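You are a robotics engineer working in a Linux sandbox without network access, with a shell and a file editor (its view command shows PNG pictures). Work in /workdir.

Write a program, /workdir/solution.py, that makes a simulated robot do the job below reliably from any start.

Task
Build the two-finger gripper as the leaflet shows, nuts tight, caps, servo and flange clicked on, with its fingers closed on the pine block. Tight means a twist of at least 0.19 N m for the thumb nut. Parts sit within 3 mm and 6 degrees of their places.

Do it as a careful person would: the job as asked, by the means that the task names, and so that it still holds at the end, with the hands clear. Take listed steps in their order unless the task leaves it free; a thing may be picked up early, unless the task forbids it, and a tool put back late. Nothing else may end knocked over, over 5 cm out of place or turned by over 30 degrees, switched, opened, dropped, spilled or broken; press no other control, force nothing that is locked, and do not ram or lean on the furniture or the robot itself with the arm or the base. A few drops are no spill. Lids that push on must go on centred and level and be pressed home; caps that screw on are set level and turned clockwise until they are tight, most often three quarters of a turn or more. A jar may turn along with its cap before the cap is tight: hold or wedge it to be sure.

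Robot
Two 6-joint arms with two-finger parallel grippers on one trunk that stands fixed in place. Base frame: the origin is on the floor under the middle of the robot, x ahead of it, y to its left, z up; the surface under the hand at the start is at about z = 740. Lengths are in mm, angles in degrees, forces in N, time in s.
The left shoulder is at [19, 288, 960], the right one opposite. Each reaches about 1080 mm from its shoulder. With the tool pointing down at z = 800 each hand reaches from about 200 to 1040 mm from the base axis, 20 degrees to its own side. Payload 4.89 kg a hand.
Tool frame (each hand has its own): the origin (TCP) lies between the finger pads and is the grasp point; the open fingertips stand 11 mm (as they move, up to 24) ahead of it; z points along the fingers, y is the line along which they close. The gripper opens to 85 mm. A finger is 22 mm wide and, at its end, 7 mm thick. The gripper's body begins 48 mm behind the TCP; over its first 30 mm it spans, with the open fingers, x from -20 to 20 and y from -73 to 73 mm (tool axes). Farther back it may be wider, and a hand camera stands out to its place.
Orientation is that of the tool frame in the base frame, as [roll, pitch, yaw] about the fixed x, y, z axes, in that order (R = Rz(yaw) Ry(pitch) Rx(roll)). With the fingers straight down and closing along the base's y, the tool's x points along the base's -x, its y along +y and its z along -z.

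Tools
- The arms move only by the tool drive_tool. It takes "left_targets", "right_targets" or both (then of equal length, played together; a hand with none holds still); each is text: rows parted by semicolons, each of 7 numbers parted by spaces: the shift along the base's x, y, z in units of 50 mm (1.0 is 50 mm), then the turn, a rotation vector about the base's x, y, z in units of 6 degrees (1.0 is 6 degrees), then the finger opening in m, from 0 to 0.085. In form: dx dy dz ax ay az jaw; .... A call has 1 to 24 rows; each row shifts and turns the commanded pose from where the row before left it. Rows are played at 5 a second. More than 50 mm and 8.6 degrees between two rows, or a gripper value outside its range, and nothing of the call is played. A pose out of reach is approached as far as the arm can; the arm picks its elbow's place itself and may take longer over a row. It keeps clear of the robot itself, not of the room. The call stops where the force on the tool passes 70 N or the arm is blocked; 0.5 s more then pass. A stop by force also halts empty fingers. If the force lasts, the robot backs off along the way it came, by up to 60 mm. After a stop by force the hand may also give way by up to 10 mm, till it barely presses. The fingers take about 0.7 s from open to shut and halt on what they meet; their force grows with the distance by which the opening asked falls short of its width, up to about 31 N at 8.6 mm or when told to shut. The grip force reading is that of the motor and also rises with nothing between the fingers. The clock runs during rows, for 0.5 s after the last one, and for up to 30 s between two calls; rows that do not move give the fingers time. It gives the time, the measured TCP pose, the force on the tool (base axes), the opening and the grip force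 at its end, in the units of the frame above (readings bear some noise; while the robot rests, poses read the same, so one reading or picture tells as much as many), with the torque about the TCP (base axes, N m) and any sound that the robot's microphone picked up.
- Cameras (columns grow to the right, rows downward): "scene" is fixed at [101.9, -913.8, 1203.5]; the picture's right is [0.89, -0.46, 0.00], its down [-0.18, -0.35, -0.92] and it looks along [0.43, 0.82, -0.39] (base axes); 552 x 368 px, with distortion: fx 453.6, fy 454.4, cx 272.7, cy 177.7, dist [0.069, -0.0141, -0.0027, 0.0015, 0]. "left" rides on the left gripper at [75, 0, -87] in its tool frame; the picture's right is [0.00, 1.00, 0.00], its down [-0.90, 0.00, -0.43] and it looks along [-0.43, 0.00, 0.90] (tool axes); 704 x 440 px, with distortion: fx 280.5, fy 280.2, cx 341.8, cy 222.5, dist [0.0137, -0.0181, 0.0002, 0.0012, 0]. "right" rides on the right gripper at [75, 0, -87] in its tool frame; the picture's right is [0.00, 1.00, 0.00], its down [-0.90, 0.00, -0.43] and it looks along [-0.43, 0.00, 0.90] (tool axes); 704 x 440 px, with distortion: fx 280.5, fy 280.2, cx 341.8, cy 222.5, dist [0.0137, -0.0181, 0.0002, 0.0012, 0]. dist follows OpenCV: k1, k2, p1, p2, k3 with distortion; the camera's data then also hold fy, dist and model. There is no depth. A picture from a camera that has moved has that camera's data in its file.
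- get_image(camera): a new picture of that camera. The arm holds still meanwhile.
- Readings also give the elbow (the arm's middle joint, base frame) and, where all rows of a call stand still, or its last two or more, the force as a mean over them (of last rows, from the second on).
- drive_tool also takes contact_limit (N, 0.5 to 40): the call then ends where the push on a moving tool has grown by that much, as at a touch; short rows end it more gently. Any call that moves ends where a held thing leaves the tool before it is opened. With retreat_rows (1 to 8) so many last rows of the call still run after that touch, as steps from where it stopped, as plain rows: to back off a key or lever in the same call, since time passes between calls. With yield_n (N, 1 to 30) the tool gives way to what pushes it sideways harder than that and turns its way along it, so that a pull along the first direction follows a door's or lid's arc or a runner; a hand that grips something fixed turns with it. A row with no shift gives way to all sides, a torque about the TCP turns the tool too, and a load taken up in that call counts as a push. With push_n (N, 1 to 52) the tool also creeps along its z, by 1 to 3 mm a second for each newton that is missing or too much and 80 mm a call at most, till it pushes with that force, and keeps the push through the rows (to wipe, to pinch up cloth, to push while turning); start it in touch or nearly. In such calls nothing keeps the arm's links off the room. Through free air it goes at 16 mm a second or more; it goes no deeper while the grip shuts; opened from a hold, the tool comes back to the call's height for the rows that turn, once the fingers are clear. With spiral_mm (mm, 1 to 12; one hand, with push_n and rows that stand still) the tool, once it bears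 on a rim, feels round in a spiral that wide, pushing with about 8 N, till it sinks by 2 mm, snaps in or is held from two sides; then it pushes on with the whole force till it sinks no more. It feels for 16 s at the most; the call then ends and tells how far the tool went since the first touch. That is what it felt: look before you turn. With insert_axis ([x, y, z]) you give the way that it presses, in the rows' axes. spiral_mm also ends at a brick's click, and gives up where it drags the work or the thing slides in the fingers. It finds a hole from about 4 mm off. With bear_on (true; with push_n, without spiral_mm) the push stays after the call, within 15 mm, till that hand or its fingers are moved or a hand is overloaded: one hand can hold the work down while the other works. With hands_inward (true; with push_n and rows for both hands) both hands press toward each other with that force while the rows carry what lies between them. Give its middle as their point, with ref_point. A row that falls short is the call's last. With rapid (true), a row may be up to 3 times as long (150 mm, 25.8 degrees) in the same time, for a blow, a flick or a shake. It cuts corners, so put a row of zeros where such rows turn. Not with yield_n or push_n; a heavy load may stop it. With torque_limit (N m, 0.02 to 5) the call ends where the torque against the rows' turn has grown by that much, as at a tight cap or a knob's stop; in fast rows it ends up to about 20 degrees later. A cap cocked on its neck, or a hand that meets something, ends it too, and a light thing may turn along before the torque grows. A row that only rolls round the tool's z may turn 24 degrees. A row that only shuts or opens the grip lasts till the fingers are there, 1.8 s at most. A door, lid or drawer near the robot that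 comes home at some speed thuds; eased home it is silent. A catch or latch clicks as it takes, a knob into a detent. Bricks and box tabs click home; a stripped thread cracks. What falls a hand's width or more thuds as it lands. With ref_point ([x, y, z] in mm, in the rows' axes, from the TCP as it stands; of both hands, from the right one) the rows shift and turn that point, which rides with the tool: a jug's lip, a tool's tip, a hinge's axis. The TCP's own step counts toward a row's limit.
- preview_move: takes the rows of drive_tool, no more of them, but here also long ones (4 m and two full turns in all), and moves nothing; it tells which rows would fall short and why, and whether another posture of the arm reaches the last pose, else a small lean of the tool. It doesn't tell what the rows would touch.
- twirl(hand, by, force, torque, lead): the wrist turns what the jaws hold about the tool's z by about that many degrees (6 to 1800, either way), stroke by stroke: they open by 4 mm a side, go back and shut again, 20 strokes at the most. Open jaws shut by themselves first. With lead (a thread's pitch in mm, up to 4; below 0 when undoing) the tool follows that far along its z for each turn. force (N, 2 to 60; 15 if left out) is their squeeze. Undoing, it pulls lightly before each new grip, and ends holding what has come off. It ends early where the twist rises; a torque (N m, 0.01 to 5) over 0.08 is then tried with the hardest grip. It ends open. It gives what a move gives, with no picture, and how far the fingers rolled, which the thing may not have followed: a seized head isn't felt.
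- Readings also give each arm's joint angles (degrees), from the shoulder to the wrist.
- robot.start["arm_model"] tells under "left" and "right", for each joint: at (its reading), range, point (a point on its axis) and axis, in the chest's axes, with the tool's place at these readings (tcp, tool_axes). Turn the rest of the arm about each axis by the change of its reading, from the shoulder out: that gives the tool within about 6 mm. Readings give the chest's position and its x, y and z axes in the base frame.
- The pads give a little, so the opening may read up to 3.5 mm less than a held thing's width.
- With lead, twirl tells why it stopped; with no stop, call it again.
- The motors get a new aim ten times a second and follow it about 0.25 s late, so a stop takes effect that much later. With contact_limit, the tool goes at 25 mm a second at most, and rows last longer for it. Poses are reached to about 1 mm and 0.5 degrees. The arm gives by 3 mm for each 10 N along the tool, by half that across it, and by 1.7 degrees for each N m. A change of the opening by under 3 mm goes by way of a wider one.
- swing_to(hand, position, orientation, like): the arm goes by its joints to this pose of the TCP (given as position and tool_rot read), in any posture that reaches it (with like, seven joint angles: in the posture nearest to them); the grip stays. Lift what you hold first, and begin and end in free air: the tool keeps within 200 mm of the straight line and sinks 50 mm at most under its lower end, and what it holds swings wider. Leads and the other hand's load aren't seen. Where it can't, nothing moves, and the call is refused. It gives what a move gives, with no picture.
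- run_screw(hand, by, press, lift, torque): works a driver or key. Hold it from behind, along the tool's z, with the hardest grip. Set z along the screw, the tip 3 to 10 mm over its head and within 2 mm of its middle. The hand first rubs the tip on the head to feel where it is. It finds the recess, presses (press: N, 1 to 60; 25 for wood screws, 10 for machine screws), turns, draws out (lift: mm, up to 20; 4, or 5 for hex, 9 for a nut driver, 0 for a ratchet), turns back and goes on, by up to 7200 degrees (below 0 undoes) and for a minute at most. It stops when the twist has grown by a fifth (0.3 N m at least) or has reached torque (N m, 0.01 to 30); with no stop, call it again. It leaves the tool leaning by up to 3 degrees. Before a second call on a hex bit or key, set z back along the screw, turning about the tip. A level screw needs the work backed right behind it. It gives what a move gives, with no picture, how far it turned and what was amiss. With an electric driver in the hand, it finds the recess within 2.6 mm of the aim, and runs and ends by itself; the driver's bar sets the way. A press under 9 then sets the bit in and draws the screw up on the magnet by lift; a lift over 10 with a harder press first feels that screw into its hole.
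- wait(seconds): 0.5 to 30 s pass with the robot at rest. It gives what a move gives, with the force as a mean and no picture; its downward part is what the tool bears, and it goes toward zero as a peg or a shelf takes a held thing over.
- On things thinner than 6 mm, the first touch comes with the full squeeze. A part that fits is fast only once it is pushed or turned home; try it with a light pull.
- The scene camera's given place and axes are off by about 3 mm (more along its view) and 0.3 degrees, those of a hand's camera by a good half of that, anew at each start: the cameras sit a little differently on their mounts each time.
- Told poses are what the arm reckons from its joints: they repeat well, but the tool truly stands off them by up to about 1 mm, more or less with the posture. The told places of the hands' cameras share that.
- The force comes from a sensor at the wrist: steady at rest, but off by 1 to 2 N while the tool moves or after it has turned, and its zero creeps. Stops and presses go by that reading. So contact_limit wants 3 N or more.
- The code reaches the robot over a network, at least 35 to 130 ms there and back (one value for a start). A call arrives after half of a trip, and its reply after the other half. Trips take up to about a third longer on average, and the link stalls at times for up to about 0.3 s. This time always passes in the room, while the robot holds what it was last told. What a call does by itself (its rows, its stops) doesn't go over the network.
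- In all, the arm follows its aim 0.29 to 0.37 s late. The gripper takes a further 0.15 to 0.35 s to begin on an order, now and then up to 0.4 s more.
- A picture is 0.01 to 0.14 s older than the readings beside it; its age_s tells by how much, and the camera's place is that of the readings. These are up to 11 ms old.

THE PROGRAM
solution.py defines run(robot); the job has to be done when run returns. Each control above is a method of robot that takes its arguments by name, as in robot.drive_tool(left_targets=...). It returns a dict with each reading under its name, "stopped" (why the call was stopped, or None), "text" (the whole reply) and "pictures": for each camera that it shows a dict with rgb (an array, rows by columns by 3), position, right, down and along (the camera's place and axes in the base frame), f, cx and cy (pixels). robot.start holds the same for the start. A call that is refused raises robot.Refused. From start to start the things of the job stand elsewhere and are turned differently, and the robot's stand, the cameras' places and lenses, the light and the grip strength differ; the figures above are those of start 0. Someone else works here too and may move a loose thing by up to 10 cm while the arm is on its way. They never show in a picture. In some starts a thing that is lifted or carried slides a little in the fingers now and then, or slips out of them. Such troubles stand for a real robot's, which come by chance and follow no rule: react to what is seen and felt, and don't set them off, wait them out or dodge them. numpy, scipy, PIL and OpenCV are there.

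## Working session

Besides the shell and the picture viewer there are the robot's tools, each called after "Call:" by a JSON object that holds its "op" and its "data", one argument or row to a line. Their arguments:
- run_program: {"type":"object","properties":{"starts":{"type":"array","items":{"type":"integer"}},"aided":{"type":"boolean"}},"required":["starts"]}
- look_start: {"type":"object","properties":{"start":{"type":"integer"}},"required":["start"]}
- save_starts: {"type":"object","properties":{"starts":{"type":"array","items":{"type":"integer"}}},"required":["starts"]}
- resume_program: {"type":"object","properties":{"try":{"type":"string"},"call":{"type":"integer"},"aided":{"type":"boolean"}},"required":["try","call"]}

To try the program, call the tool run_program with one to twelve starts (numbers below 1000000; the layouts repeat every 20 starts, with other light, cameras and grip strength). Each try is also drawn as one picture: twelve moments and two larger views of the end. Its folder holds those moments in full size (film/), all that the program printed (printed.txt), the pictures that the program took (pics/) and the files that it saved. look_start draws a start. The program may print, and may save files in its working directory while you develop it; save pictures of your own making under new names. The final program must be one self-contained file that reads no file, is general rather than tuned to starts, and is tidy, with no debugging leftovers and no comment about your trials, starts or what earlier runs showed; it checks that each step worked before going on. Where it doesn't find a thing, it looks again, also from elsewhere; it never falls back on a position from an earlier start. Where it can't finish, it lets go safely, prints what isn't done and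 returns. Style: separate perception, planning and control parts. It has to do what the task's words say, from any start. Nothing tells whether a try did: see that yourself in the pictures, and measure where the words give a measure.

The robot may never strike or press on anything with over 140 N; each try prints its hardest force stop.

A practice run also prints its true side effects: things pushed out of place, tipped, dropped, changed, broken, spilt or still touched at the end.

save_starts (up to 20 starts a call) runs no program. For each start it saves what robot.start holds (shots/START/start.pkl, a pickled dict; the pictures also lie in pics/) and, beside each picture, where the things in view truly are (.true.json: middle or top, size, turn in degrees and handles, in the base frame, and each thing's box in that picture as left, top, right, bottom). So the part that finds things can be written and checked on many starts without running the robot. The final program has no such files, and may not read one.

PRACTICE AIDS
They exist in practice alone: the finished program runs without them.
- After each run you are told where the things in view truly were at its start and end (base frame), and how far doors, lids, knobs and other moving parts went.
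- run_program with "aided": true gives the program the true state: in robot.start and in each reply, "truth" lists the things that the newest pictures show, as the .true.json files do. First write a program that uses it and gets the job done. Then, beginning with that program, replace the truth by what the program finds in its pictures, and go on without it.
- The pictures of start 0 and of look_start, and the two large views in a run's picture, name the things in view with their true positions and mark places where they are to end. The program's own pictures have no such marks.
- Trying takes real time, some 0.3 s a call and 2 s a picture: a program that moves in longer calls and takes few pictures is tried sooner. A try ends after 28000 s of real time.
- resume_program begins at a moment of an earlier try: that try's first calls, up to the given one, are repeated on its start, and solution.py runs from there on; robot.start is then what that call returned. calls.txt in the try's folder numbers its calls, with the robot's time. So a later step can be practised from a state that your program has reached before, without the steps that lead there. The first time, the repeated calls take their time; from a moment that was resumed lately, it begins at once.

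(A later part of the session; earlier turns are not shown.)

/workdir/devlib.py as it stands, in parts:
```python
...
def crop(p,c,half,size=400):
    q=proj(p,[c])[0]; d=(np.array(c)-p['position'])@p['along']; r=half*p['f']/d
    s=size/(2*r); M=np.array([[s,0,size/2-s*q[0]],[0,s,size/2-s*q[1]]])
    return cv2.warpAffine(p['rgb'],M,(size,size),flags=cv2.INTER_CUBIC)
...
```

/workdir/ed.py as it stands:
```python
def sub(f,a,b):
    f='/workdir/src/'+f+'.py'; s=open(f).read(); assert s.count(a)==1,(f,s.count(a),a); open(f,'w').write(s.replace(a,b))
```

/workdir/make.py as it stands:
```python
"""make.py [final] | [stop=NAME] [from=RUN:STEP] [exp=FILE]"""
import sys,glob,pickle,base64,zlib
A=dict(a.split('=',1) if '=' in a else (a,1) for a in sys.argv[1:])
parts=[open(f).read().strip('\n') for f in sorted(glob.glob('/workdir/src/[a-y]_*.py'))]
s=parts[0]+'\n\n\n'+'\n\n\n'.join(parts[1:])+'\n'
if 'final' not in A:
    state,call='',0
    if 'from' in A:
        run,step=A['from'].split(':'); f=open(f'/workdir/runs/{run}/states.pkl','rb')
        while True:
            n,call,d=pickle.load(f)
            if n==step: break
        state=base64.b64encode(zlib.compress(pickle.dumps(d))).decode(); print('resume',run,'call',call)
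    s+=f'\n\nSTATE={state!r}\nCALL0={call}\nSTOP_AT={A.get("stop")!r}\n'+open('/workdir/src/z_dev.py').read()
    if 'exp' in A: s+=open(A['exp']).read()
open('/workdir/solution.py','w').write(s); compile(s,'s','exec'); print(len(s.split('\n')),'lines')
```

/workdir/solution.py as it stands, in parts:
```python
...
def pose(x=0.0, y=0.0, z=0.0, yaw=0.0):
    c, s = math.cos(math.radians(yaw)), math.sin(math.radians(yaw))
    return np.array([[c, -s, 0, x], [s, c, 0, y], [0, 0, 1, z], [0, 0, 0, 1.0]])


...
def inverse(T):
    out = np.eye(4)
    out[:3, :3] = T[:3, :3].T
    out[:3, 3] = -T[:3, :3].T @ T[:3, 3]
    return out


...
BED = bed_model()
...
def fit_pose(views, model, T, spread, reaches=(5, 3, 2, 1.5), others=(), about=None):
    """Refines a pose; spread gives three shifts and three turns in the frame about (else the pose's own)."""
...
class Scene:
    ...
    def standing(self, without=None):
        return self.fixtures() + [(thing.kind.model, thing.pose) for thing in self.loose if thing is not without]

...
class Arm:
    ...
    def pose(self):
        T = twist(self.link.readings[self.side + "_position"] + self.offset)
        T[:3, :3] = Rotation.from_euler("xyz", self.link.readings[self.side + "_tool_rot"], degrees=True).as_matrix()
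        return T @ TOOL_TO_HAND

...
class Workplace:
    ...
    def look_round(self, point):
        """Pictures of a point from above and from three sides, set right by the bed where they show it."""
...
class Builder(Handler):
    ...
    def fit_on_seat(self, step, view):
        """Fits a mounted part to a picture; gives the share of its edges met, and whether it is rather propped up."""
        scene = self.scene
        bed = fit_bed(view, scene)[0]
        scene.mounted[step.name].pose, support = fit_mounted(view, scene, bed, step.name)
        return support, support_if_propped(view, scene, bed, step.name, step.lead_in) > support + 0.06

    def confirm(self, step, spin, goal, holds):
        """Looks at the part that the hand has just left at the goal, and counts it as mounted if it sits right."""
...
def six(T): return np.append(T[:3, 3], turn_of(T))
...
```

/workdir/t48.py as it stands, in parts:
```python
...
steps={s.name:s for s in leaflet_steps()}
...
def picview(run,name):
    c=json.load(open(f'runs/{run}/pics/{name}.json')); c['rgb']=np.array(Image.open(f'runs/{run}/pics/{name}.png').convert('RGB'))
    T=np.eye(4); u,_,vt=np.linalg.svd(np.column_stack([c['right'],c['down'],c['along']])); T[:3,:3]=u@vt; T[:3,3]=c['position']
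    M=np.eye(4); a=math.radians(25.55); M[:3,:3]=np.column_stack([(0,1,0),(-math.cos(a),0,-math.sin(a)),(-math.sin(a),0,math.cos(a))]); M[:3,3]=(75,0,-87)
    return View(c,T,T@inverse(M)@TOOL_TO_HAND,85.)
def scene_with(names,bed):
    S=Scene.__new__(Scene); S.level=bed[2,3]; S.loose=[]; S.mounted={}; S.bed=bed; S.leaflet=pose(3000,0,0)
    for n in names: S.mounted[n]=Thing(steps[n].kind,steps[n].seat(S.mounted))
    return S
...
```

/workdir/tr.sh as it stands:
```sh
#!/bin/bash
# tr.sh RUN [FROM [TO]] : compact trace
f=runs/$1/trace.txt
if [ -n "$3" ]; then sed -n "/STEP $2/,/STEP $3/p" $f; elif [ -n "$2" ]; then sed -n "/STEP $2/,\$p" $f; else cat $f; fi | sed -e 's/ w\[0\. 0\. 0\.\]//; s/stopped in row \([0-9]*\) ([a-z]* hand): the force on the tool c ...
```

```bash
cd /workdir && W=150 ./tr.sh 041_start152 "red plain link" "drive pinion" | grep -v -E "^ *[0-9]+ t"
```

```text
STEP red plain link call 139 real 412 cpu 58
 pick right [ 577.78 -138.27 753.17] yaw 3 tilt 0 cost 14.9 gap 6 pinch [55. 0. 1.5] 180 
 143 LOOK 36 ['look_from', 'approach', 'do', 'build']
 pick right [ 577.83 -138.27 753.17] yaw 3 tilt 0 cost 11.8 gap 6 pinch [55. 0. 1.5] 180 
 settled [ 0.07 -0.3 -0.07] [-0.11 0.19 0.2 ]
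 148 LOOK 37 ['take', 'do', 'build', 'stepwise']
 held [ 0.4 0.18 0.1 -0.05 -0.27 -0.36] 0.81
 152 LOOK 38 ['look_at_load', 'line_up', 'h', 'mount']
 held [ 0.33 0.12 0.09 -0.02 0.02 -0.02] 0.81
 followed [ 0.33 0.12 0.09 -0.02 0.02 -0.02] 0.81
 bed [-0.28 0.23 0.1 -0. -0. 0.04] 0.92
 goal [545.33 61.41 780.91] 48.62 tilt 0.08
 settled [ 0.43 -0.29 1.21] [-0.08 0.29 0.32]
 160 LOOK 39 ['look_from', 'confirm', 'mount', 'do']
 bed [-0.1 -0.09 0.09 -0.01 -0.02 -0.01] 0.82
 mounted red plain link [ 37.05 -11.96 16.3 ] -42.18 was [ 37.05 -12. 16.3 ] -41.88 0.71
STEP blue plain link call 160 real 462 cpu 60
 pick left [678.7 329.39 753.17] yaw 108 tilt 0 cost 12.7 gap 6 pinch [55. 0. 1.5] 0 
 164 LOOK 40 ['look_from', 'approach', 'do', 'build']
 pick left [679.87 330.12 753.17] yaw 108 tilt 0 cost 8.9 gap 6 pinch [55. 0. 1.5] 0 
 settled [ 0.51 0.08 -0.27] [0.41 0.03 0.09]
 169 LOOK 41 ['take', 'do', 'build', 'stepwise']
 held [-0.27 0.01 0.15 -0.01 0.39 0.6 ] 0.77
 173 LOOK 42 ['look_at_load', 'line_up', 'h', 'mount']
 held [ 0.17 0.01 -0.06 0.01 -0.25 -0.01] 0.63
 followed [ 0.17 0.01 -0.06 0.01 -0.25 -0.01] 0.63
 bed [ 0.29 -0.17 0.1 -0.03 0.04 -0.03] 0.80
 goal [643.86 62.23 781.61] -48.54 tilt 0.27
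 settled [0.36 0.13 0.01] [-0.13 0.09 -0.04]
 179 LOOK 43 ['look_from', 'confirm', 'mount', 'do']
 bed [ 0.02 -0.06 0. -0.03 0.04 -0.03] 0.81
 mounted blue plain link [37.07 11.99 16.3 ] 42.25 was [37.05 12. 16.3 ] 42.00 0.58
STEP drive pinion call 179 real 513 cpu 62
```

```bash
cd /workdir && export OMP_NUM_THREADS=1 && cat > t49.py <<'EOF'
from t48 import *
bed=pose(595,139.7,739.3,-90); N=list(steps)
def prepared(p,S):
    v=picview('040_start152',p)
    b,s=fit_pose([v],BED,bed,(3,3,3,.4,.4,.5),(7,5,3,2,1.5),S.standing()[2:])
    v.place=bed@inverse(b)@v.place; v.hand=bed@inverse(b)@v.hand; return v
for tag,k,first,more in (('red seated',2,'137_left',['142_left','144_left','147_left','149_left']),
                     ('blue seated',3,'258_right',['262_right','267_left','269_left','271_left']),
                     ('blue absent',3,'149_left',['142_left','144_left','147_left','149_left'])):
    B=Builder.__new__(Builder); B.scene=scene_with(N[:k],bed); used=[]
    B.look_from=lambda g:prepared(first,B.scene)
    B.look_round=lambda s:used.append(s) or [prepared(p,B.scene) for p in more]
    try: B.confirm(steps[N[k]],0,pose(),True); print(tag,'accepted',six(B.scene.mounted[N[k]].pose),'second look',used)
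    except Lost as e: print(tag,'rejected:',e,'second look',used, N[k] in B.scene.mounted)
EOF
python t49.py; python make.py final && awk 'length>120{print FILENAME": "FNR": "length}' solution.py; diff tmp/final_040.py solution.py; rm -rf src_042; cp -r src src_042; cp solution.py tmp/final_042.py
```

```text
red seated accepted [ 37.   -12.07  16.3   -0.     0.   -43.38] second look [array([564.6 ,  82.21, 769.85])]
blue seated accepted [37.11 11.92 16.3  -0.   -0.   42.09] second look [array([625.4 ,  82.21, 769.85])]
blue absent rejected: the plain link doesn't sit right second look [] False
2569 lines
2265a2266
>     SEEN_FAINTLY, SEEN_CLEARLY = 0.2, 0.42
2369a2371,2377
>     def fit_on_seat(self, step, view):
>         """Fits a mounted part to a picture; gives the share of its edges met, and whether it is rather propped up."""
>         scene = self.scene
>         bed = fit_bed(view, scene)[0]
>         scene.mounted[step.name].pose, support = fit_mounted(view, scene, bed, step.name)
>         return support, support_if_propped(view, scene, bed, step.name, step.lead_in) > support + 0.06
> 
2373,2376c2381,2383
<         part = scene.mounted[step.name] = Thing(step.kind, seat @ pose(yaw=spin))
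<         view = self.look_from(raised(goal, 55))
<         bed = fit_bed(view, scene)[0]
<         part.pose, support = fit_mounted(view, scene, bed, step.name)
---
>         site = carry(scene.bed @ seat, step.kind.model.middle)
>         scene.mounted[step.name] = Thing(step.kind, seat @ pose(yaw=spin))
>         support, propped = self.fit_on_seat(step, self.look_from(raised(goal, 55)))
2378c2385,2387
<             holds = support > max(0.42, support_if_propped(view, scene, bed, step.name, step.lead_in) - 0.06)
---
>             if self.SEEN_FAINTLY < support <= self.SEEN_CLEARLY and not propped:
>                 support, propped = max(self.fit_on_seat(step, view) for view in self.look_round(site)[1:])
>             holds = support > self.SEEN_CLEARLY and not propped
2381c2390
<             raise Lost(step.kind, carry(scene.bed @ seat, step.kind.model.middle), "doesn't sit right")
---
>             raise Lost(step.kind, site, "doesn't sit right")
```

```bash
cd /workdir && export OMP_NUM_THREADS=1 && python - <<'EOF'
from ed import sub
sub('k_build','''                support, propped = max(self.fit_on_seat(step, view) for view in self.look_round(site)[1:])
''','''                clearest = max(self.look_round(site)[1:], key=functools.partial(self.fit_on_seat, step))
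                support, propped = self.fit_on_seat(step, clearest)
''')
EOF
python t49.py; python make.py final && awk 'length>120{print FILENAME": "FNR": "length}' solution.py; rm -rf src_042; cp -r src src_042; cp solution.py tmp/final_042.py; tail -20 solution.py
```

```text
red seated accepted [ 37.02 -12.08  16.3   -0.     0.   -42.36] second look [array([564.6 ,  82.21, 769.85])]
blue seated accepted [37.15 11.92 16.3  -0.   -0.   41.91] second look [array([625.4 ,  82.21, 769.85])]
blue absent rejected: the plain link doesn't sit right second look [] False
2570 lines
        action()
    except Trouble:
        action()


def run(robot):
    builder = Builder(robot)
    try:
        twice(builder.prepare)
        builder.build(leaflet_steps())
        twice(builder.close_fingers)
    except (Trouble, ValueError, cv2.error) as trouble:
        mounted = builder.scene.mounted if builder.scene else {}
        left = [f"mounting the {step.name}" for step in leaflet_steps() if step.name not in mounted]
        print(f"Stopped: {trouble}. Not done: {', '.join(left + ['closing the fingers'])}.")
    try:
        if builder.scene:
            twice(builder.withdraw)
    except Trouble as trouble:
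        print(f"The hands aren't clear: {trouble}.")
```

Call:
{"op": "run_program", "data": {
  "starts": [160,161,162,163,164,165,166,167,168,169,170,171]
}}

```text
start 160: the program ran to its end; ended at 1265 s after 534 calls; force stops 0; side effects: none; picture: runs/042_start160/film.png
truly, at the start (base frame, mm): blue gear link middle [634.0, 258.0, 754.0], turned -97.0 degrees; plain link middle [645.0, 94.0, 754.0], turned 78.0 degrees; blue finger middle [379.0, 376.0, 756.0], turned -88.0 degrees; finger pad middle [443.0, 510.0, 752.0], turned -44.0 degrees; red gear link middle [599.0, -393.0, 754.0], turned 5.0 degrees; plain link middle [332.0, -60.0, 754.0], turned -9.0 degrees; red finger middle [505.0, -260.0, 756.0], turned 20.0 degrees; finger pad middle [466.0, -497.0, 752.0], turned 132.0 degrees; drive pinion middle [352.0, -118.0, 752.0], turned 160.0 degrees; gear cover middle [626.0, 419.0, 747.0], turned -154.0 degrees; pine block middle [453.0, -404.0, 786.0], turned -92.0 degrees; pivot cap middle [360.0, 9.0, 748.0], turned 128.0 degrees; pivot cap middle [361.0, 193.0, 748.0], turned 32.0 degrees; thumb nut middle [392.0, -206.0, 749.0], turned 164.0 degrees; pivot cap middle [369.0, -302.0, 748.0], turned -111.0 degrees; pivot cap middle [601.0, -325.0, 748.0], turned -31.0 degrees
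truly, at the end (base frame, mm): blue gear link middle [528.0, 74.0, 770.0], turned -59.0 degrees; plain link middle [521.0, 30.0, 770.0], turned -60.0 degrees; blue finger middle [540.0, -11.0, 782.0], turned -91.0 degrees; finger pad middle [457.0, -55.0, 788.0], turned 90.0 degrees; red gear link middle [461.0, 75.0, 770.0], turned -121.0 degrees; plain link middle [469.0, 30.0, 770.0], turned -121.0 degrees; red finger middle [449.0, -11.0, 782.0], turned -90.0 degrees; gear cover middle [495.0, 102.0, 774.0], turned -90.0 degrees; pine block middle [494.0, -75.0, 796.0], turned -90.0 degrees; pivot cap middle [442.0, 43.0, 784.0], turned -162.0 degrees; pivot cap middle [455.0, 6.0, 784.0], turned 43.0 degrees; thumb nut middle [495.0, 172.0, 783.0], turned 172.0 degrees; pivot cap middle [547.0, 43.0, 784.0], turned -105.0 degrees; pivot cap middle [535.0, 6.0, 784.0], turned 19.0 degrees; thumb nut middle [495.0, 32.0, 783.0], turned -85.0 degrees; servo motor middle [507.0, 117.0, 796.0], turned -90.0 degrees

start 161: the program ran to its end; ended at 1144 s after 503 calls; force stops 0; side effects: none; picture: runs/042_start161/film.png
truly, at the start (base frame, mm): blue gear link middle [573.0, 322.0, 754.0], turned 66.0 degrees; plain link middle [736.0, 205.0, 754.0], turned 49.0 degrees; blue finger middle [426.0, 165.0, 756.0], turned -52.0 degrees; finger pad middle [639.0, 157.0, 752.0], turned 169.0 degrees; red gear link middle [426.0, -309.0, 754.0], turned 66.0 degrees; plain link middle [489.0, -498.0, 754.0], turned 19.0 degrees; red finger middle [437.0, -415.0, 756.0], turned -14.0 degrees; finger pad middle [510.0, -571.0, 752.0], turned -170.0 degrees; drive pinion middle [446.0, 309.0, 752.0], turned -40.0 degrees; gear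 cover middle [642.0, 482.0, 747.0], turned -172.0 degrees; pine block middle [683.0, -336.0, 786.0], turned 115.0 degrees; pivot cap middle [739.0, 139.0, 748.0], turned -163.0 degrees; pivot cap middle [593.0, 208.0, 748.0], turned 4.0 degrees; thumb nut middle [417.0, 255.0, 749.0], turned -7.0 degrees; pivot cap middle [384.0, -34.0, 748.0], turned 179.0 degrees; pivot cap middle [471.0, -17.0, 748.0], turned 3.0 degrees
truly, at the end (base frame, mm): blue gear link middle [629.0, -25.0, 770.0], turned -59.0 degrees; plain link middle [621.0, -70.0, 770.0], turned -58.0 degrees; blue finger middle [641.0, -111.0, 782.0], turned -91.0 degrees; finger pad middle [633.0, -155.0, 788.0], turned -90.0 degrees; red gear link middle [562.0, -26.0, 770.0], turned -120.0 degrees; plain link middle [569.0, -71.0, 770.0], turned -120.0 degrees; red finger middle [550.0, -112.0, 782.0], turned -89.0 degrees; finger pad middle [558.0, -156.0, 788.0], turned -90.0 degrees; gear cover middle [595.0, 2.0, 774.0], turned -90.0 degrees; pine block middle [596.0, -175.0, 796.0], turned 90.0 degrees; pivot cap middle [636.0, -94.0, 784.0], turned 157.0 degrees; pivot cap middle [648.0, -57.0, 784.0], turned 41.0 degrees; thumb nut middle [595.0, 72.0, 783.0], turned -148.0 degrees; pivot cap middle [544.0, -58.0, 784.0], turned -110.0 degrees; pivot cap middle [556.0, -95.0, 784.0], turned 15.0 degrees; thumb nut middle [595.0, -68.0, 783.0], turned 50.0 degrees

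start 162: the program ran to its end; ended at 1172 s after 512 calls; force stops 0; side effects: none; picture: runs/042_start162/film.png
truly, at the start (base frame, mm): blue gear link middle [836.0, 249.0, 754.0], turned -19.0 degrees; plain link middle [414.0, 3.0, 754.0], turned 24.0 degrees; blue finger middle [588.0, 257.0, 756.0], turned -67.0 degrees; finger pad middle [395.0, -95.0, 752.0], turned -25.0 degrees; red gear link middle [459.0, -535.0, 754.0], turned 65.0 degrees; plain link middle [733.0, -352.0, 754.0], turned 71.0 degrees; red finger middle [467.0, -375.0, 756.0], turned 69.0 degrees; finger pad middle [589.0, -393.0, 752.0], turned 104.0 degrees; drive pinion middle [535.0, -275.0, 752.0], turned -98.0 degrees; gear cover middle [648.0, 447.0, 747.0], turned -83.0 degrees; pine block middle [613.0, -481.0, 786.0], turned -170.0 degrees; pivot cap middle [412.0, 215.0, 748.0], turned 119.0 degrees; pivot cap middle [694.0, 238.0, 748.0], turned 35.0 degrees; thumb nut middle [493.0, 309.0, 749.0], turned -70.0 degrees; pivot cap middle [586.0, -276.0, 748.0], turned -18.0 degrees; pivot cap middle [401.0, -345.0, 748.0], turned 176.0 degrees
truly, at the end (base frame, mm): blue gear link middle [628.0, -26.0, 770.0], turned -59.0 degrees; plain link middle [569.0, -70.0, 770.0], turned -121.0 degrees; blue finger middle [640.0, -111.0, 782.0], turned -91.0 degrees; finger pad middle [632.0, -155.0, 788.0], turned -90.0 degrees; red gear link middle [562.0, -25.0, 770.0], turned -121.0 degrees; plain link middle [621.0, -70.0, 770.0], turned -60.0 degrees; red finger middle [549.0, -111.0, 782.0], turned -90.0 degrees; finger pad middle [557.0, -155.0, 788.0], turned 90.0 degrees; gear cover middle [595.0, 2.0, 774.0], turned -90.0 degrees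; pine block middle [594.0, -175.0, 796.0], turned -90.0 degrees; pivot cap middle [647.0, -57.0, 784.0], turned -176.0 degrees; pivot cap middle [635.0, -94.0, 784.0], turned -125.0 degrees; thumb nut middle [595.0, 72.0, 783.0], turned -47.0 degrees; pivot cap middle [555.0, -94.0, 784.0], turned 51.0 degrees; pivot cap middle [543.0, -57.0, 784.0], turned -129.0 degrees; thumb nut middle [595.0, -68.0, 783.0], turned 140.0 degrees

start 163: the program ran to its end; ended at 1177 s after 527 calls; force stops 0; side effects: none; picture: runs/042_start163/film.png
truly, at the start (base frame, mm): blue gear link middle [619.0, 290.0, 754.0], turned -122.0 degrees; plain link middle [277.0, 235.0, 754.0], turned -96.0 degrees; blue finger middle [385.0, 208.0, 756.0], turned 179.0 degrees; finger pad middle [523.0, 271.0, 752.0], turned 28.0 degrees; red gear link middle [633.0, -310.0, 754.0], turned 46.0 degrees; plain link middle [376.0, -200.0, 754.0], turned -56.0 degrees; red finger middle [416.0, -402.0, 756.0], turned -106.0 degrees; finger pad middle [310.0, -325.0, 752.0], turned 118.0 degrees; drive pinion middle [349.0, 86.0, 752.0], turned -88.0 degrees; gear cover middle [401.0, 355.0, 747.0], turned -144.0 degrees; pine block middle [653.0, -507.0, 786.0], turned 2.0 degrees; pivot cap middle [638.0, 16.0, 748.0], turned -140.0 degrees; pivot cap middle [497.0, 169.0, 748.0], turned -98.0 degrees; thumb nut middle [616.0, 128.0, 749.0], turned 143.0 degrees; pivot cap middle [385.0, -33.0, 748.0], turned -130.0 degrees; pivot cap middle [366.0, -139.0, 748.0], turned 51.0 degrees
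truly, at the end (base frame, mm): blue gear link middle [528.0, -26.0, 770.0], turned -59.0 degrees; plain link middle [469.0, -71.0, 770.0], turned -120.0 degrees; blue finger middle [541.0, -111.0, 782.0], turned -91.0 degrees; finger pad middle [458.0, -155.0, 788.0], turned -90.0 degrees; red gear link middle [462.0, -26.0, 770.0], turned -121.0 degrees; plain link middle [521.0, -71.0, 770.0], turned -59.0 degrees; red finger middle [450.0, -111.0, 782.0], turned -89.0 degrees; finger pad middle [533.0, -156.0, 788.0], turned -90.0 degrees; gear cover middle [495.0, 2.0, 774.0], turned -90.0 degrees; pine block middle [495.0, -175.0, 796.0], turned -90.0 degrees; pivot cap middle [535.0, -94.0, 784.0], turned -165.0 degrees; pivot cap middle [443.0, -57.0, 784.0], turned 122.0 degrees; thumb nut middle [495.0, -68.0, 783.0], turned 105.0 degrees; pivot cap middle [455.0, -94.0, 784.0], turned -134.0 degrees; pivot cap middle [547.0, -57.0, 784.0], turned 71.0 degrees; thumb nut middle [495.0, 72.0, 783.0], turned 41.0 degrees

start 164: the program ran to its end; ended at 1151 s after 524 calls; force stops 0; side effects: none; picture: runs/042_start164/film.png
truly, at the start (base frame, mm): blue gear link middle [666.0, 301.0, 754.0], turned 8.0 degrees; plain link middle [580.0, 241.0, 754.0], turned 92.0 degrees; blue finger middle [494.0, 173.0, 756.0], turned -102.0 degrees; finger pad middle [413.0, 394.0, 752.0], turned -30.0 degrees; red gear link middle [661.0, -362.0, 754.0], turned -167.0 degrees; plain link middle [457.0, -537.0, 754.0], turned -161.0 degrees; red finger middle [527.0, -455.0, 756.0], turned -87.0 degrees; finger pad middle [474.0, -343.0, 752.0], turned -13.0 degrees; drive pinion middle [415.0, -105.0, 752.0], turned 158.0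 degrees; gear cover middle [420.0, 193.0, 747.0], turned -89.0 degrees; pine block middle [728.0, -538.0, 786.0], turned 39.0 degrees; pivot cap middle [451.0, 47.0, 748.0], turned 22.0 degrees; pivot cap middle [598.0, 374.0, 748.0], turned 71.0 degrees; thumb nut middle [502.0, 295.0, 749.0], turned -5.0 degrees; pivot cap middle [479.0, -12.0, 748.0], turned 174.0 degrees; pivot cap middle [475.0, -433.0, 748.0], turned -18.0 degrees
truly, at the end (base frame, mm): blue gear link middle [629.0, -75.0, 770.0], turned -59.0 degrees; plain link middle [621.0, -120.0, 770.0], turned -59.0 degrees; blue finger middle [641.0, -161.0, 782.0], turned -91.0 degrees; finger pad middle [633.0, -205.0, 788.0], turned 90.0 degrees; red gear link middle [562.0, -76.0, 770.0], turned -121.0 degrees; plain link middle [569.0, -121.0, 770.0], turned -121.0 degrees; red finger middle [549.0, -161.0, 782.0], turned -89.0 degrees; finger pad middle [558.0, -205.0, 788.0], turned 90.0 degrees; gear cover middle [595.0, -48.0, 774.0], turned -90.0 degrees; pine block middle [595.0, -225.0, 796.0], turned 90.0 degrees; pivot cap middle [635.0, -144.0, 784.0], turned 11.0 degrees; pivot cap middle [648.0, -107.0, 784.0], turned -18.0 degrees; thumb nut middle [595.0, 22.0, 783.0], turned 5.0 degrees; pivot cap middle [555.0, -144.0, 784.0], turned -129.0 degrees; pivot cap middle [543.0, -107.0, 784.0], turned 22.0 degrees; thumb nut middle [595.0, -118.0, 783.0], turned 151.0 degrees

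start 165: the program ran to its end; ended at 2477 s after 1169 calls; force stops 0; side effects: none; picture: runs/042_start165/film.png
truly, at the start (base frame, mm): blue gear link middle [602.0, 268.0, 754.0], turned 118.0 degrees; plain link middle [662.0, -93.0, 754.0], turned -68.0 degrees; blue finger middle [433.0, 262.0, 756.0], turned -75.0 degrees; finger pad middle [394.0, 136.0, 752.0], turned 0.0 degrees; red gear link middle [619.0, -269.0, 754.0], turned -131.0 degrees; plain link middle [351.0, -253.0, 754.0], turned -90.0 degrees; red finger middle [577.0, -485.0, 756.0], turned 55.0 degrees; finger pad middle [392.0, -539.0, 752.0], turned 37.0 degrees; drive pinion middle [514.0, 277.0, 752.0], turned -75.0 degrees; gear cover middle [429.0, 433.0, 747.0], turned -20.0 degrees; pine block middle [436.0, -402.0, 786.0], turned 85.0 degrees; pivot cap middle [366.0, 298.0, 748.0], turned 41.0 degrees; pivot cap middle [353.0, 259.0, 748.0], turned -175.0 degrees; thumb nut middle [377.0, -56.0, 749.0], turned -78.0 degrees; pivot cap middle [407.0, -120.0, 748.0], turned 53.0 degrees; pivot cap middle [451.0, -282.0, 748.0], turned -66.0 degrees
truly, at the end (base frame, mm): blue gear link middle [581.0, 26.0, 770.0], turned -48.0 degrees; plain link middle [576.0, -17.0, 770.0], turned -48.0 degrees; blue finger middle [433.0, 262.0, 756.0], turned -75.0 degrees; finger pad middle [394.0, 136.0, 752.0], turned 0.0 degrees; red gear link middle [509.0, 26.0, 770.0], turned -132.0 degrees; plain link middle [507.0, -29.0, 770.0], turned 46.0 degrees; red finger middle [577.0, -485.0, 756.0], turned 55.0 degrees; finger pad middle [392.0, -539.0, 752.0], turned 37.0 degrees; drive pinion middle [557.0, 77.0, 768.0], turned -100.0 degrees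; gear cover middle [571.0, 330.0, 747.0], turned -60.0 degrees; pine block middle [436.0, -402.0, 786.0], turned 85.0 degrees; pivot cap middle [366.0, 298.0, 748.0], turned 41.0 degrees; pivot cap middle [353.0, 259.0, 748.0], turned -175.0 degrees; pivot cap middle [407.0, -120.0, 748.0], turned 53.0 degrees; pivot cap middle [451.0, -282.0, 748.0], turned -66.0 degrees; servo motor middle [445.0, -217.0, 761.0], turned -29.0 degrees
Stopped: the links can't be brought into line. Not done: mounting the gear cover, mounting the rear thumb nut, mounting the front thumb nut, mounting the flange, mounting the servo, mounting the red finger, mounting the blue finger, mounting the rear red cap, mounting the front red cap, mounting the rear blue cap, mounting the front blue cap, mounting the red pad, mounting the blue pad, mounting the pine block, closing the fingers.

start 166: the program ran to its end; ended at 1492 s after 647 calls; force stops 0; side effects: none; picture: runs/042_start166/film.png
truly, at the start (base frame, mm): blue gear link middle [738.0, 332.0, 754.0], turned 31.0 degrees; plain link middle [727.0, 26.0, 754.0], turned 117.0 degrees; blue finger middle [537.0, 233.0, 756.0], turned -120.0 degrees; finger pad middle [400.0, -81.0, 752.0], turned 27.0 degrees; red gear link middle [699.0, -302.0, 754.0], turned -87.0 degrees; plain link middle [409.0, -183.0, 754.0], turned 90.0 degrees; red finger middle [691.0, -494.0, 756.0], turned -119.0 degrees; finger pad middle [452.0, 53.0, 752.0], turned 105.0 degrees; drive pinion middle [384.0, -277.0, 752.0], turned -137.0 degrees; gear cover middle [535.0, 417.0, 747.0], turned 142.0 degrees; pine block middle [516.0, -505.0, 786.0], turned -19.0 degrees; pivot cap middle [647.0, 181.0, 748.0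], turned -54.0 degrees; pivot cap middle [390.0, 125.0, 748.0], turned 157.0 degrees; thumb nut middle [486.0, -141.0, 749.0], turned 162.0 degrees; pivot cap middle [368.0, -167.0, 748.0], turned -118.0 degrees; pivot cap middle [462.0, -378.0, 748.0], turned -33.0 degrees
truly, at the end (base frame, mm): blue gear link middle [628.0, -26.0, 770.0], turned -60.0 degrees; plain link middle [621.0, -71.0, 770.0], turned -59.0 degrees; blue finger middle [642.0, -112.0, 782.0], turned -88.0 degrees; finger pad middle [558.0, -155.0, 788.0], turned 90.0 degrees; red gear link middle [561.0, -25.0, 770.0], turned -121.0 degrees; plain link middle [569.0, -70.0, 770.0], turned -121.0 degrees; red finger middle [549.0, -111.0, 782.0], turned -89.0 degrees; finger pad middle [636.0, -156.0, 788.0], turned 92.0 degrees; gear cover middle [595.0, 2.0, 774.0], turned -90.0 degrees; pine block middle [596.0, -175.0, 796.0], turned 90.0 degrees; pivot cap middle [635.0, -95.0, 784.0], turned -79.0 degrees; pivot cap middle [646.0, -58.0, 784.0], turned 115.0 degrees; thumb nut middle [595.0, -68.0, 783.0], turned 151.0 degrees; pivot cap middle [555.0, -94.0, 784.0], turned -48.0 degrees; pivot cap middle [542.0, -57.0, 784.0], turned 21.0 degrees; thumb nut middle [595.0, 72.0, 783.0], turned 17.0 degrees

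start 167: the program ran to its end; ended at 1177 s after 505 calls; force stops 0; side effects: none; picture: runs/042_start167/film.png
truly, at the start (base frame, mm): blue gear link middle [514.0, 304.0, 754.0], turned -6.0 degrees; plain link middle [639.0, 130.0, 754.0], turned -63.0 degrees; blue finger middle [354.0, 383.0, 756.0], turned 103.0 degrees; finger pad middle [345.0, 252.0, 752.0], turned -75.0 degrees; red gear link middle [602.0, -346.0, 754.0], turned -80.0 degrees; plain link middle [407.0, -335.0, 754.0], turned 126.0 degrees; red finger middle [411.0, -248.0, 756.0], turned 178.0 degrees; finger pad middle [289.0, -231.0, 752.0], turned 132.0 degrees; drive pinion middle [298.0, 122.0, 752.0], turned 108.0 degrees; gear cover middle [553.0, 427.0, 747.0], turned 166.0 degrees; pine block middle [451.0, -498.0, 786.0], turned -17.0 degrees; pivot cap middle [407.0, 360.0, 748.0], turned -92.0 degrees; pivot cap middle [564.0, 223.0, 748.0], turned 145.0 degrees; thumb nut middle [369.0, 32.0, 749.0], turned 81.0 degrees; pivot cap middle [393.0, 201.0, 748.0], turned 39.0 degrees; pivot cap middle [650.0, -210.0, 748.0], turned 43.0 degrees
truly, at the end (base frame, mm): blue gear link middle [528.0, 24.0, 770.0], turned -60.0 degrees; plain link middle [521.0, -21.0, 770.0], turned -60.0 degrees; blue finger middle [540.0, -62.0, 782.0], turned -91.0 degrees; finger pad middle [532.0, -106.0, 788.0], turned 90.0 degrees; red gear link middle [461.0, 25.0, 770.0], turned -121.0 degrees; plain link middle [469.0, -21.0, 770.0], turned -121.0 degrees; red finger middle [449.0, -61.0, 782.0], turned -90.0 degrees; finger pad middle [457.0, -105.0, 788.0], turned 90.0 degrees; gear cover middle [495.0, 52.0, 774.0], turned -90.0 degrees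; pine block middle [494.0, -125.0, 796.0], turned 90.0 degrees; pivot cap middle [547.0, -8.0, 784.0], turned -177.0 degrees; pivot cap middle [443.0, -7.0, 784.0], turned -174.0 degrees; thumb nut middle [495.0, 122.0, 783.0], turned 176.0 degrees; pivot cap middle [454.0, -44.0, 784.0], turned 50.0 degrees; pivot cap middle [534.0, -45.0, 784.0], turned 136.0 degrees; thumb nut middle [495.0, -18.0, 783.0], turned -113.0 degrees

start 168: the program ran to its end; ended at 1194 s after 534 calls; force stops 0; side effects: none; picture: runs/042_start168/film.png
truly, at the start (base frame, mm): blue gear link middle [699.0, 241.0, 754.0], turned -142.0 degrees; plain link middle [440.0, 11.0, 754.0], turned -167.0 degrees; blue finger middle [407.0, 324.0, 756.0], turned -61.0 degrees; finger pad middle [494.0, 438.0, 752.0], turned 122.0 degrees; red gear link middle [420.0, -273.0, 754.0], turned -98.0 degrees; plain link middle [568.0, -381.0, 754.0], turned -82.0 degrees; red finger middle [446.0, -426.0, 756.0], turned -76.0 degrees; finger pad middle [513.0, -325.0, 752.0], turned 160.0 degrees; drive pinion middle [728.0, -111.0, 752.0], turned -110.0 degrees; gear cover middle [667.0, 387.0, 747.0], turned 134.0 degrees; pine block middle [620.0, -567.0, 786.0], turned 8.0 degrees; pivot cap middle [421.0, 146.0, 748.0], turned -74.0 degrees; pivot cap middle [530.0, 177.0, 748.0], turned 126.0 degrees; thumb nut middle [493.0, 294.0, 749.0], turned -44.0 degrees; pivot cap middle [647.0, -337.0, 748.0], turned -62.0 degrees; pivot cap middle [600.0, -300.0, 748.0], turned -73.0 degrees
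truly, at the end (base frame, mm): blue gear link middle [628.0, -26.0, 770.0], turned -60.0 degrees; plain link middle [569.0, -71.0, 770.0], turned -121.0 degrees; blue finger middle [640.0, -112.0, 782.0], turned -91.0 degrees; finger pad middle [557.0, -156.0, 788.0], turned -90.0 degrees; red gear link middle [562.0, -26.0, 770.0], turned -121.0 degrees; plain link middle [621.0, -71.0, 770.0], turned -60.0 degrees; red finger middle [549.0, -111.0, 782.0], turned -90.0 degrees; finger pad middle [632.0, -156.0, 788.0], turned 90.0 degrees; gear cover middle [595.0, 2.0, 774.0], turned -90.0 degrees; pine block middle [594.0, -175.0, 796.0], turned 90.0 degrees; pivot cap middle [555.0, -94.0, 784.0], turned -77.0 degrees; pivot cap middle [543.0, -57.0, 784.0], turned 168.0 degrees; thumb nut middle [595.0, -68.0, 783.0], turned -11.0 degrees; pivot cap middle [634.0, -95.0, 784.0], turned 32.0 degrees; pivot cap middle [647.0, -58.0, 784.0], turned -68.0 degrees; thumb nut middle [595.0, 72.0, 783.0], turned 78.0 degrees

start 169: the program ran to its end; ended at 1213 s after 534 calls; force stops 0; side effects: none; picture: runs/042_start169/film.png
truly, at the start (base frame, mm): blue gear link middle [707.0, 402.0, 754.0], turned -104.0 degrees; plain link middle [535.0, 273.0, 754.0], turned -88.0 degrees; blue finger middle [673.0, 216.0, 756.0], turned -60.0 degrees; finger pad middle [530.0, 361.0, 752.0], turned -176.0 degrees; red gear link middle [678.0, -467.0, 754.0], turned -166.0 degrees; plain link middle [393.0, -538.0, 754.0], turned 37.0 degrees; red finger middle [483.0, -341.0, 756.0], turned -100.0 degrees; finger pad middle [614.0, -240.0, 752.0], turned -167.0 degrees; drive pinion middle [684.0, 78.0, 752.0], turned 42.0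 degrees; gear cover middle [461.0, 486.0, 747.0], turned -21.0 degrees; pine block middle [367.0, -259.0, 786.0], turned -101.0 degrees; pivot cap middle [333.0, -91.0, 748.0], turned 139.0 degrees; pivot cap middle [435.0, -34.0, 748.0], turned -139.0 degrees; thumb nut middle [409.0, 89.0, 749.0], turned -56.0 degrees; pivot cap middle [388.0, -11.0, 748.0], turned -78.0 degrees; pivot cap middle [388.0, -61.0, 748.0], turned 59.0 degrees
truly, at the end (base frame, mm): blue gear link middle [578.0, 25.0, 770.0], turned -59.0 degrees; plain link middle [519.0, -20.0, 770.0], turned -120.0 degrees; blue finger middle [593.0, -61.0, 782.0], turned -89.0 degrees; finger pad middle [586.0, -105.0, 788.0], turned 91.0 degrees; red gear link middle [512.0, 24.0, 770.0], turned -121.0 degrees; plain link middle [571.0, -20.0, 770.0], turned -58.0 degrees; red finger middle [500.0, -61.0, 782.0], turned -89.0 degrees; finger pad middle [508.0, -106.0, 788.0], turned -90.0 degrees; gear cover middle [545.0, 52.0, 774.0], turned -90.0 degrees; pine block middle [545.0, -125.0, 796.0], turned -90.0 degrees; pivot cap middle [598.0, -6.0, 784.0], turned 160.0 degrees; pivot cap middle [586.0, -44.0, 784.0], turned 167.0 degrees; thumb nut middle [545.0, 122.0, 783.0], turned -1.0 degrees; pivot cap middle [493.0, -7.0, 784.0], turned -8.0 degrees; pivot cap middle [505.0, -44.0, 784.0], turned 84.0 degrees; thumb nut middle [545.0, -18.0, 783.0], turned -58.0 degrees

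start 170: the program ran to its end; ended at 1359 s after 577 calls; force stops 0; side effects: none; picture: runs/042_start170/film.png
truly, at the start (base frame, mm): blue gear link middle [615.0, 294.0, 754.0], turned -102.0 degrees; plain link middle [328.0, 253.0, 754.0], turned 8.0 degrees; blue finger middle [314.0, 72.0, 756.0], turned 93.0 degrees; finger pad middle [640.0, 384.0, 752.0], turned -135.0 degrees; red gear link middle [533.0, -284.0, 754.0], turned 161.0 degrees; plain link middle [349.0, -372.0, 754.0], turned -36.0 degrees; red finger middle [427.0, -293.0, 756.0], turned 87.0 degrees; finger pad middle [323.0, -231.0, 752.0], turned 102.0 degrees; drive pinion middle [369.0, 80.0, 752.0], turned -18.0 degrees; gear cover middle [492.0, 589.0, 747.0], turned -23.0 degrees; pine block middle [591.0, -452.0, 786.0], turned -104.0 degrees; pivot cap middle [576.0, 388.0, 748.0], turned -67.0 degrees; pivot cap middle [631.0, 54.0, 748.0], turned 34.0 degrees; thumb nut middle [347.0, -82.0, 749.0], turned -66.0 degrees; pivot cap middle [274.0, -48.0, 748.0], turned -80.0 degrees; pivot cap middle [632.0, -96.0, 748.0], turned -86.0 degrees
truly, at the end (base frame, mm): blue gear link middle [528.0, 74.0, 770.0], turned -60.0 degrees; plain link middle [469.0, 30.0, 770.0], turned -121.0 degrees; blue finger middle [541.0, -12.0, 782.0], turned -90.0 degrees; finger pad middle [458.0, -55.0, 788.0], turned 90.0 degrees; red gear link middle [461.0, 75.0, 770.0], turned -121.0 degrees; plain link middle [521.0, 29.0, 770.0], turned -60.0 degrees; red finger middle [450.0, -11.0, 782.0], turned -89.0 degrees; finger pad middle [533.0, -56.0, 788.0], turned 90.0 degrees; gear cover middle [495.0, 102.0, 774.0], turned -90.0 degrees; pine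 block middle [495.0, -75.0, 796.0], turned -90.0 degrees; pivot cap middle [455.0, 6.0, 784.0], turned 168.0 degrees; pivot cap middle [547.0, 42.0, 784.0], turned 24.0 degrees; thumb nut middle [495.0, 32.0, 783.0], turned -76.0 degrees; pivot cap middle [442.0, 43.0, 784.0], turned 5.0 degrees; pivot cap middle [535.0, 5.0, 784.0], turned -96.0 degrees; thumb nut middle [495.0, 172.0, 783.0], turned -95.0 degrees

start 171: the program ran to its end; ended at 1318 s after 574 calls; force stops 0; side effects: none; picture: runs/042_start171/film.png
truly, at the start (base frame, mm): blue gear link middle [373.0, 379.0, 754.0], turned -159.0 degrees; plain link middle [506.0, 322.0, 754.0], turned -122.0 degrees; blue finger middle [415.0, 141.0, 756.0], turned -99.0 degrees; finger pad middle [501.0, 226.0, 752.0], turned -75.0 degrees; red gear link middle [565.0, -409.0, 754.0], turned 4.0 degrees; plain link middle [538.0, -315.0, 754.0], turned -179.0 degrees; red finger middle [417.0, -393.0, 756.0], turned 144.0 degrees; finger pad middle [458.0, -496.0, 752.0], turned 40.0 degrees; drive pinion middle [623.0, -116.0, 752.0], turned 81.0 degrees; gear cover middle [312.0, 36.0, 747.0], turned -101.0 degrees; pine block middle [422.0, -612.0, 786.0], turned 69.0 degrees; pivot cap middle [550.0, 153.0, 748.0], turned 121.0 degrees; pivot cap middle [512.0, 158.0, 748.0], turned -147.0 degrees; thumb nut middle [615.0, -194.0, 749.0], turned 163.0 degrees; pivot cap middle [285.0, -266.0, 748.0], turned -41.0 degrees; pivot cap middle [304.0, -565.0, 748.0], turned -57.0 degrees
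truly, at the end (base frame, mm): blue gear link middle [528.0, -76.0, 770.0], turned -59.0 degrees; plain link middle [469.0, -120.0, 770.0], turned -121.0 degrees; blue finger middle [541.0, -161.0, 782.0], turned -91.0 degrees; finger pad middle [533.0, -205.0, 788.0], turned 90.0 degrees; red gear link middle [462.0, -75.0, 770.0], turned -121.0 degrees; plain link middle [521.0, -121.0, 770.0], turned -59.0 degrees; red finger middle [450.0, -161.0, 782.0], turned -89.0 degrees; finger pad middle [458.0, -205.0, 788.0], turned 90.0 degrees; gear cover middle [495.0, -48.0, 774.0], turned -90.0 degrees; pivot cap middle [547.0, -107.0, 784.0], turned -172.0 degrees; pivot cap middle [455.0, -144.0, 784.0], turned 163.0 degrees; thumb nut middle [495.0, -118.0, 783.0], turned 151.0 degrees; pivot cap middle [535.0, -144.0, 784.0], turned -5.0 degrees; pivot cap middle [443.0, -107.0, 784.0], turned 44.0 degrees; wrist flange middle [495.0, 62.0, 782.0], turned -90.0 degrees
```

```bash
cd /workdir && cat > sh1.py <<'EOF'
import glob,json,re,sys,numpy as np,cv2
from PIL import Image,ImageDraw
def sheet(fs,name,w=352,n=4,crop=None):
    tiles=[]
    for f in fs:
        im=Image.open(f).convert('RGB')
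        if crop: im=im.crop(crop)
        im=im.resize((w,w*im.size[1]//im.size[0]),Image.LANCZOS)
        ImageDraw.Draw(im).text((4,4),f.split('_start')[1][:3]+' '+f.split('/')[-1][:-4],fill=(255,0,255)); tiles.append(np.array(im))
    while len(tiles)%n: tiles.append(tiles[0]*0)
    Image.fromarray(np.vstack([np.hstack(tiles[k:k+n]) for k in range(0,len(tiles),n)])).save(name)
def pics(run): return sorted(glob.glob(f'runs/{run}/pics/*.png'),key=lambda f:int(f.split('/')[-1].split('_')[0]))
EOF
python - <<'EOF'
from sh1 import *
sheet(pics('042_start166')[-9:]+pics('042_start169')[-9:],'tmp/a.png',470,3,(60,0,530,190))
P=pics('042_start165'); print([f.split('/')[-1][:-4] for f in P[:80]])
sheet(P[27:51],'tmp/b.png')
EOF
tail -45 runs/042_start166/calls.txt | awk '{printf "%s:%s ",$1,$4}'; echo; tail -45 runs/042_start169/calls.txt | awk '{printf "%s:%s ",$1,$4}'
```

```text
['000_scene', '000_left', '000_right', '003_left', '006_left', '008_left', '010_left', '014_right', '016_right', '019_right', '021_right', '033_left', '035_left', '038_left', '040_left', '054_right', '057_right', '059_right', '062_right', '066_right', '074_right', '079_right', '090_right', '095_left', '102_left', '108_left', '119_left', '124_right', '127_right', '135_right', '140_right', '149_right', '152_right', '159_right', '163_right', '171_right', '175_left', '182_left', '186_left', '198_left', '201_left', '207_left', '212_left', '219_left', '227_left', '236_left', '239_left', '241_left', '243_left', '247_right', '249_right', '255_left', '261_left', '265_left', '275_left', '280_left', '289_left', '291_left', '293_left', '296_left', '299_right', '302_right', '307_left', '313_left', '318_left', '325_left', '334_left', '343_left', '345_left', '347_left', '349_left', '353_right', '355_right', '360_left',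 '367_left', '371_left', '377_left', '382_left', '391_left', '393_left']
603:drive_tool 604:get_image 605:preview_move 606:drive_tool 607:get_image 608:preview_move 609:drive_tool 610:drive_tool 611:drive_tool 612:get_image 613:drive_tool 614:drive_tool 615:get_image 616:drive_tool 617:drive_tool 618:get_image 619:drive_tool 620:drive_tool 621:drive_tool 622:drive_tool 623:drive_tool 624:drive_tool 625:get_image 626:drive_tool 627:drive_tool 628:drive_tool 629:drive_tool 630:drive_tool 631:drive_tool 632:drive_tool 633:drive_tool 634:drive_tool 635:drive_tool 636:drive_tool 637:get_image 638:drive_tool 639:drive_tool 640:drive_tool 641:drive_tool 642:drive_tool 643:drive_tool 644:get_image 645:drive_tool 646:get_image 647:drive_tool 
490:preview_move 491:drive_tool 492:drive_tool 493:drive_tool 494:get_image 495:drive_tool 496:drive_tool 497:get_image 498:drive_tool 499:drive_tool 500:get_image 501:drive_tool 502:drive_tool 503:drive_tool 504:drive_tool 505:drive_tool 506:drive_tool 507:drive_tool 508:drive_tool 509:drive_tool 510:drive_tool 511:drive_tool 512:get_image 513:drive_tool 514:drive_tool 515:drive_tool 516:drive_tool 517:drive_tool 518:drive_tool 519:drive_tool 520:drive_tool 521:drive_tool 522:drive_tool 523:drive_tool 524:get_image 525:drive_tool 526:drive_tool 527:drive_tool 528:drive_tool 529:drive_tool 530:drive_tool 531:get_image 532:drive_tool 533:get_image 534:drive_tool 
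```

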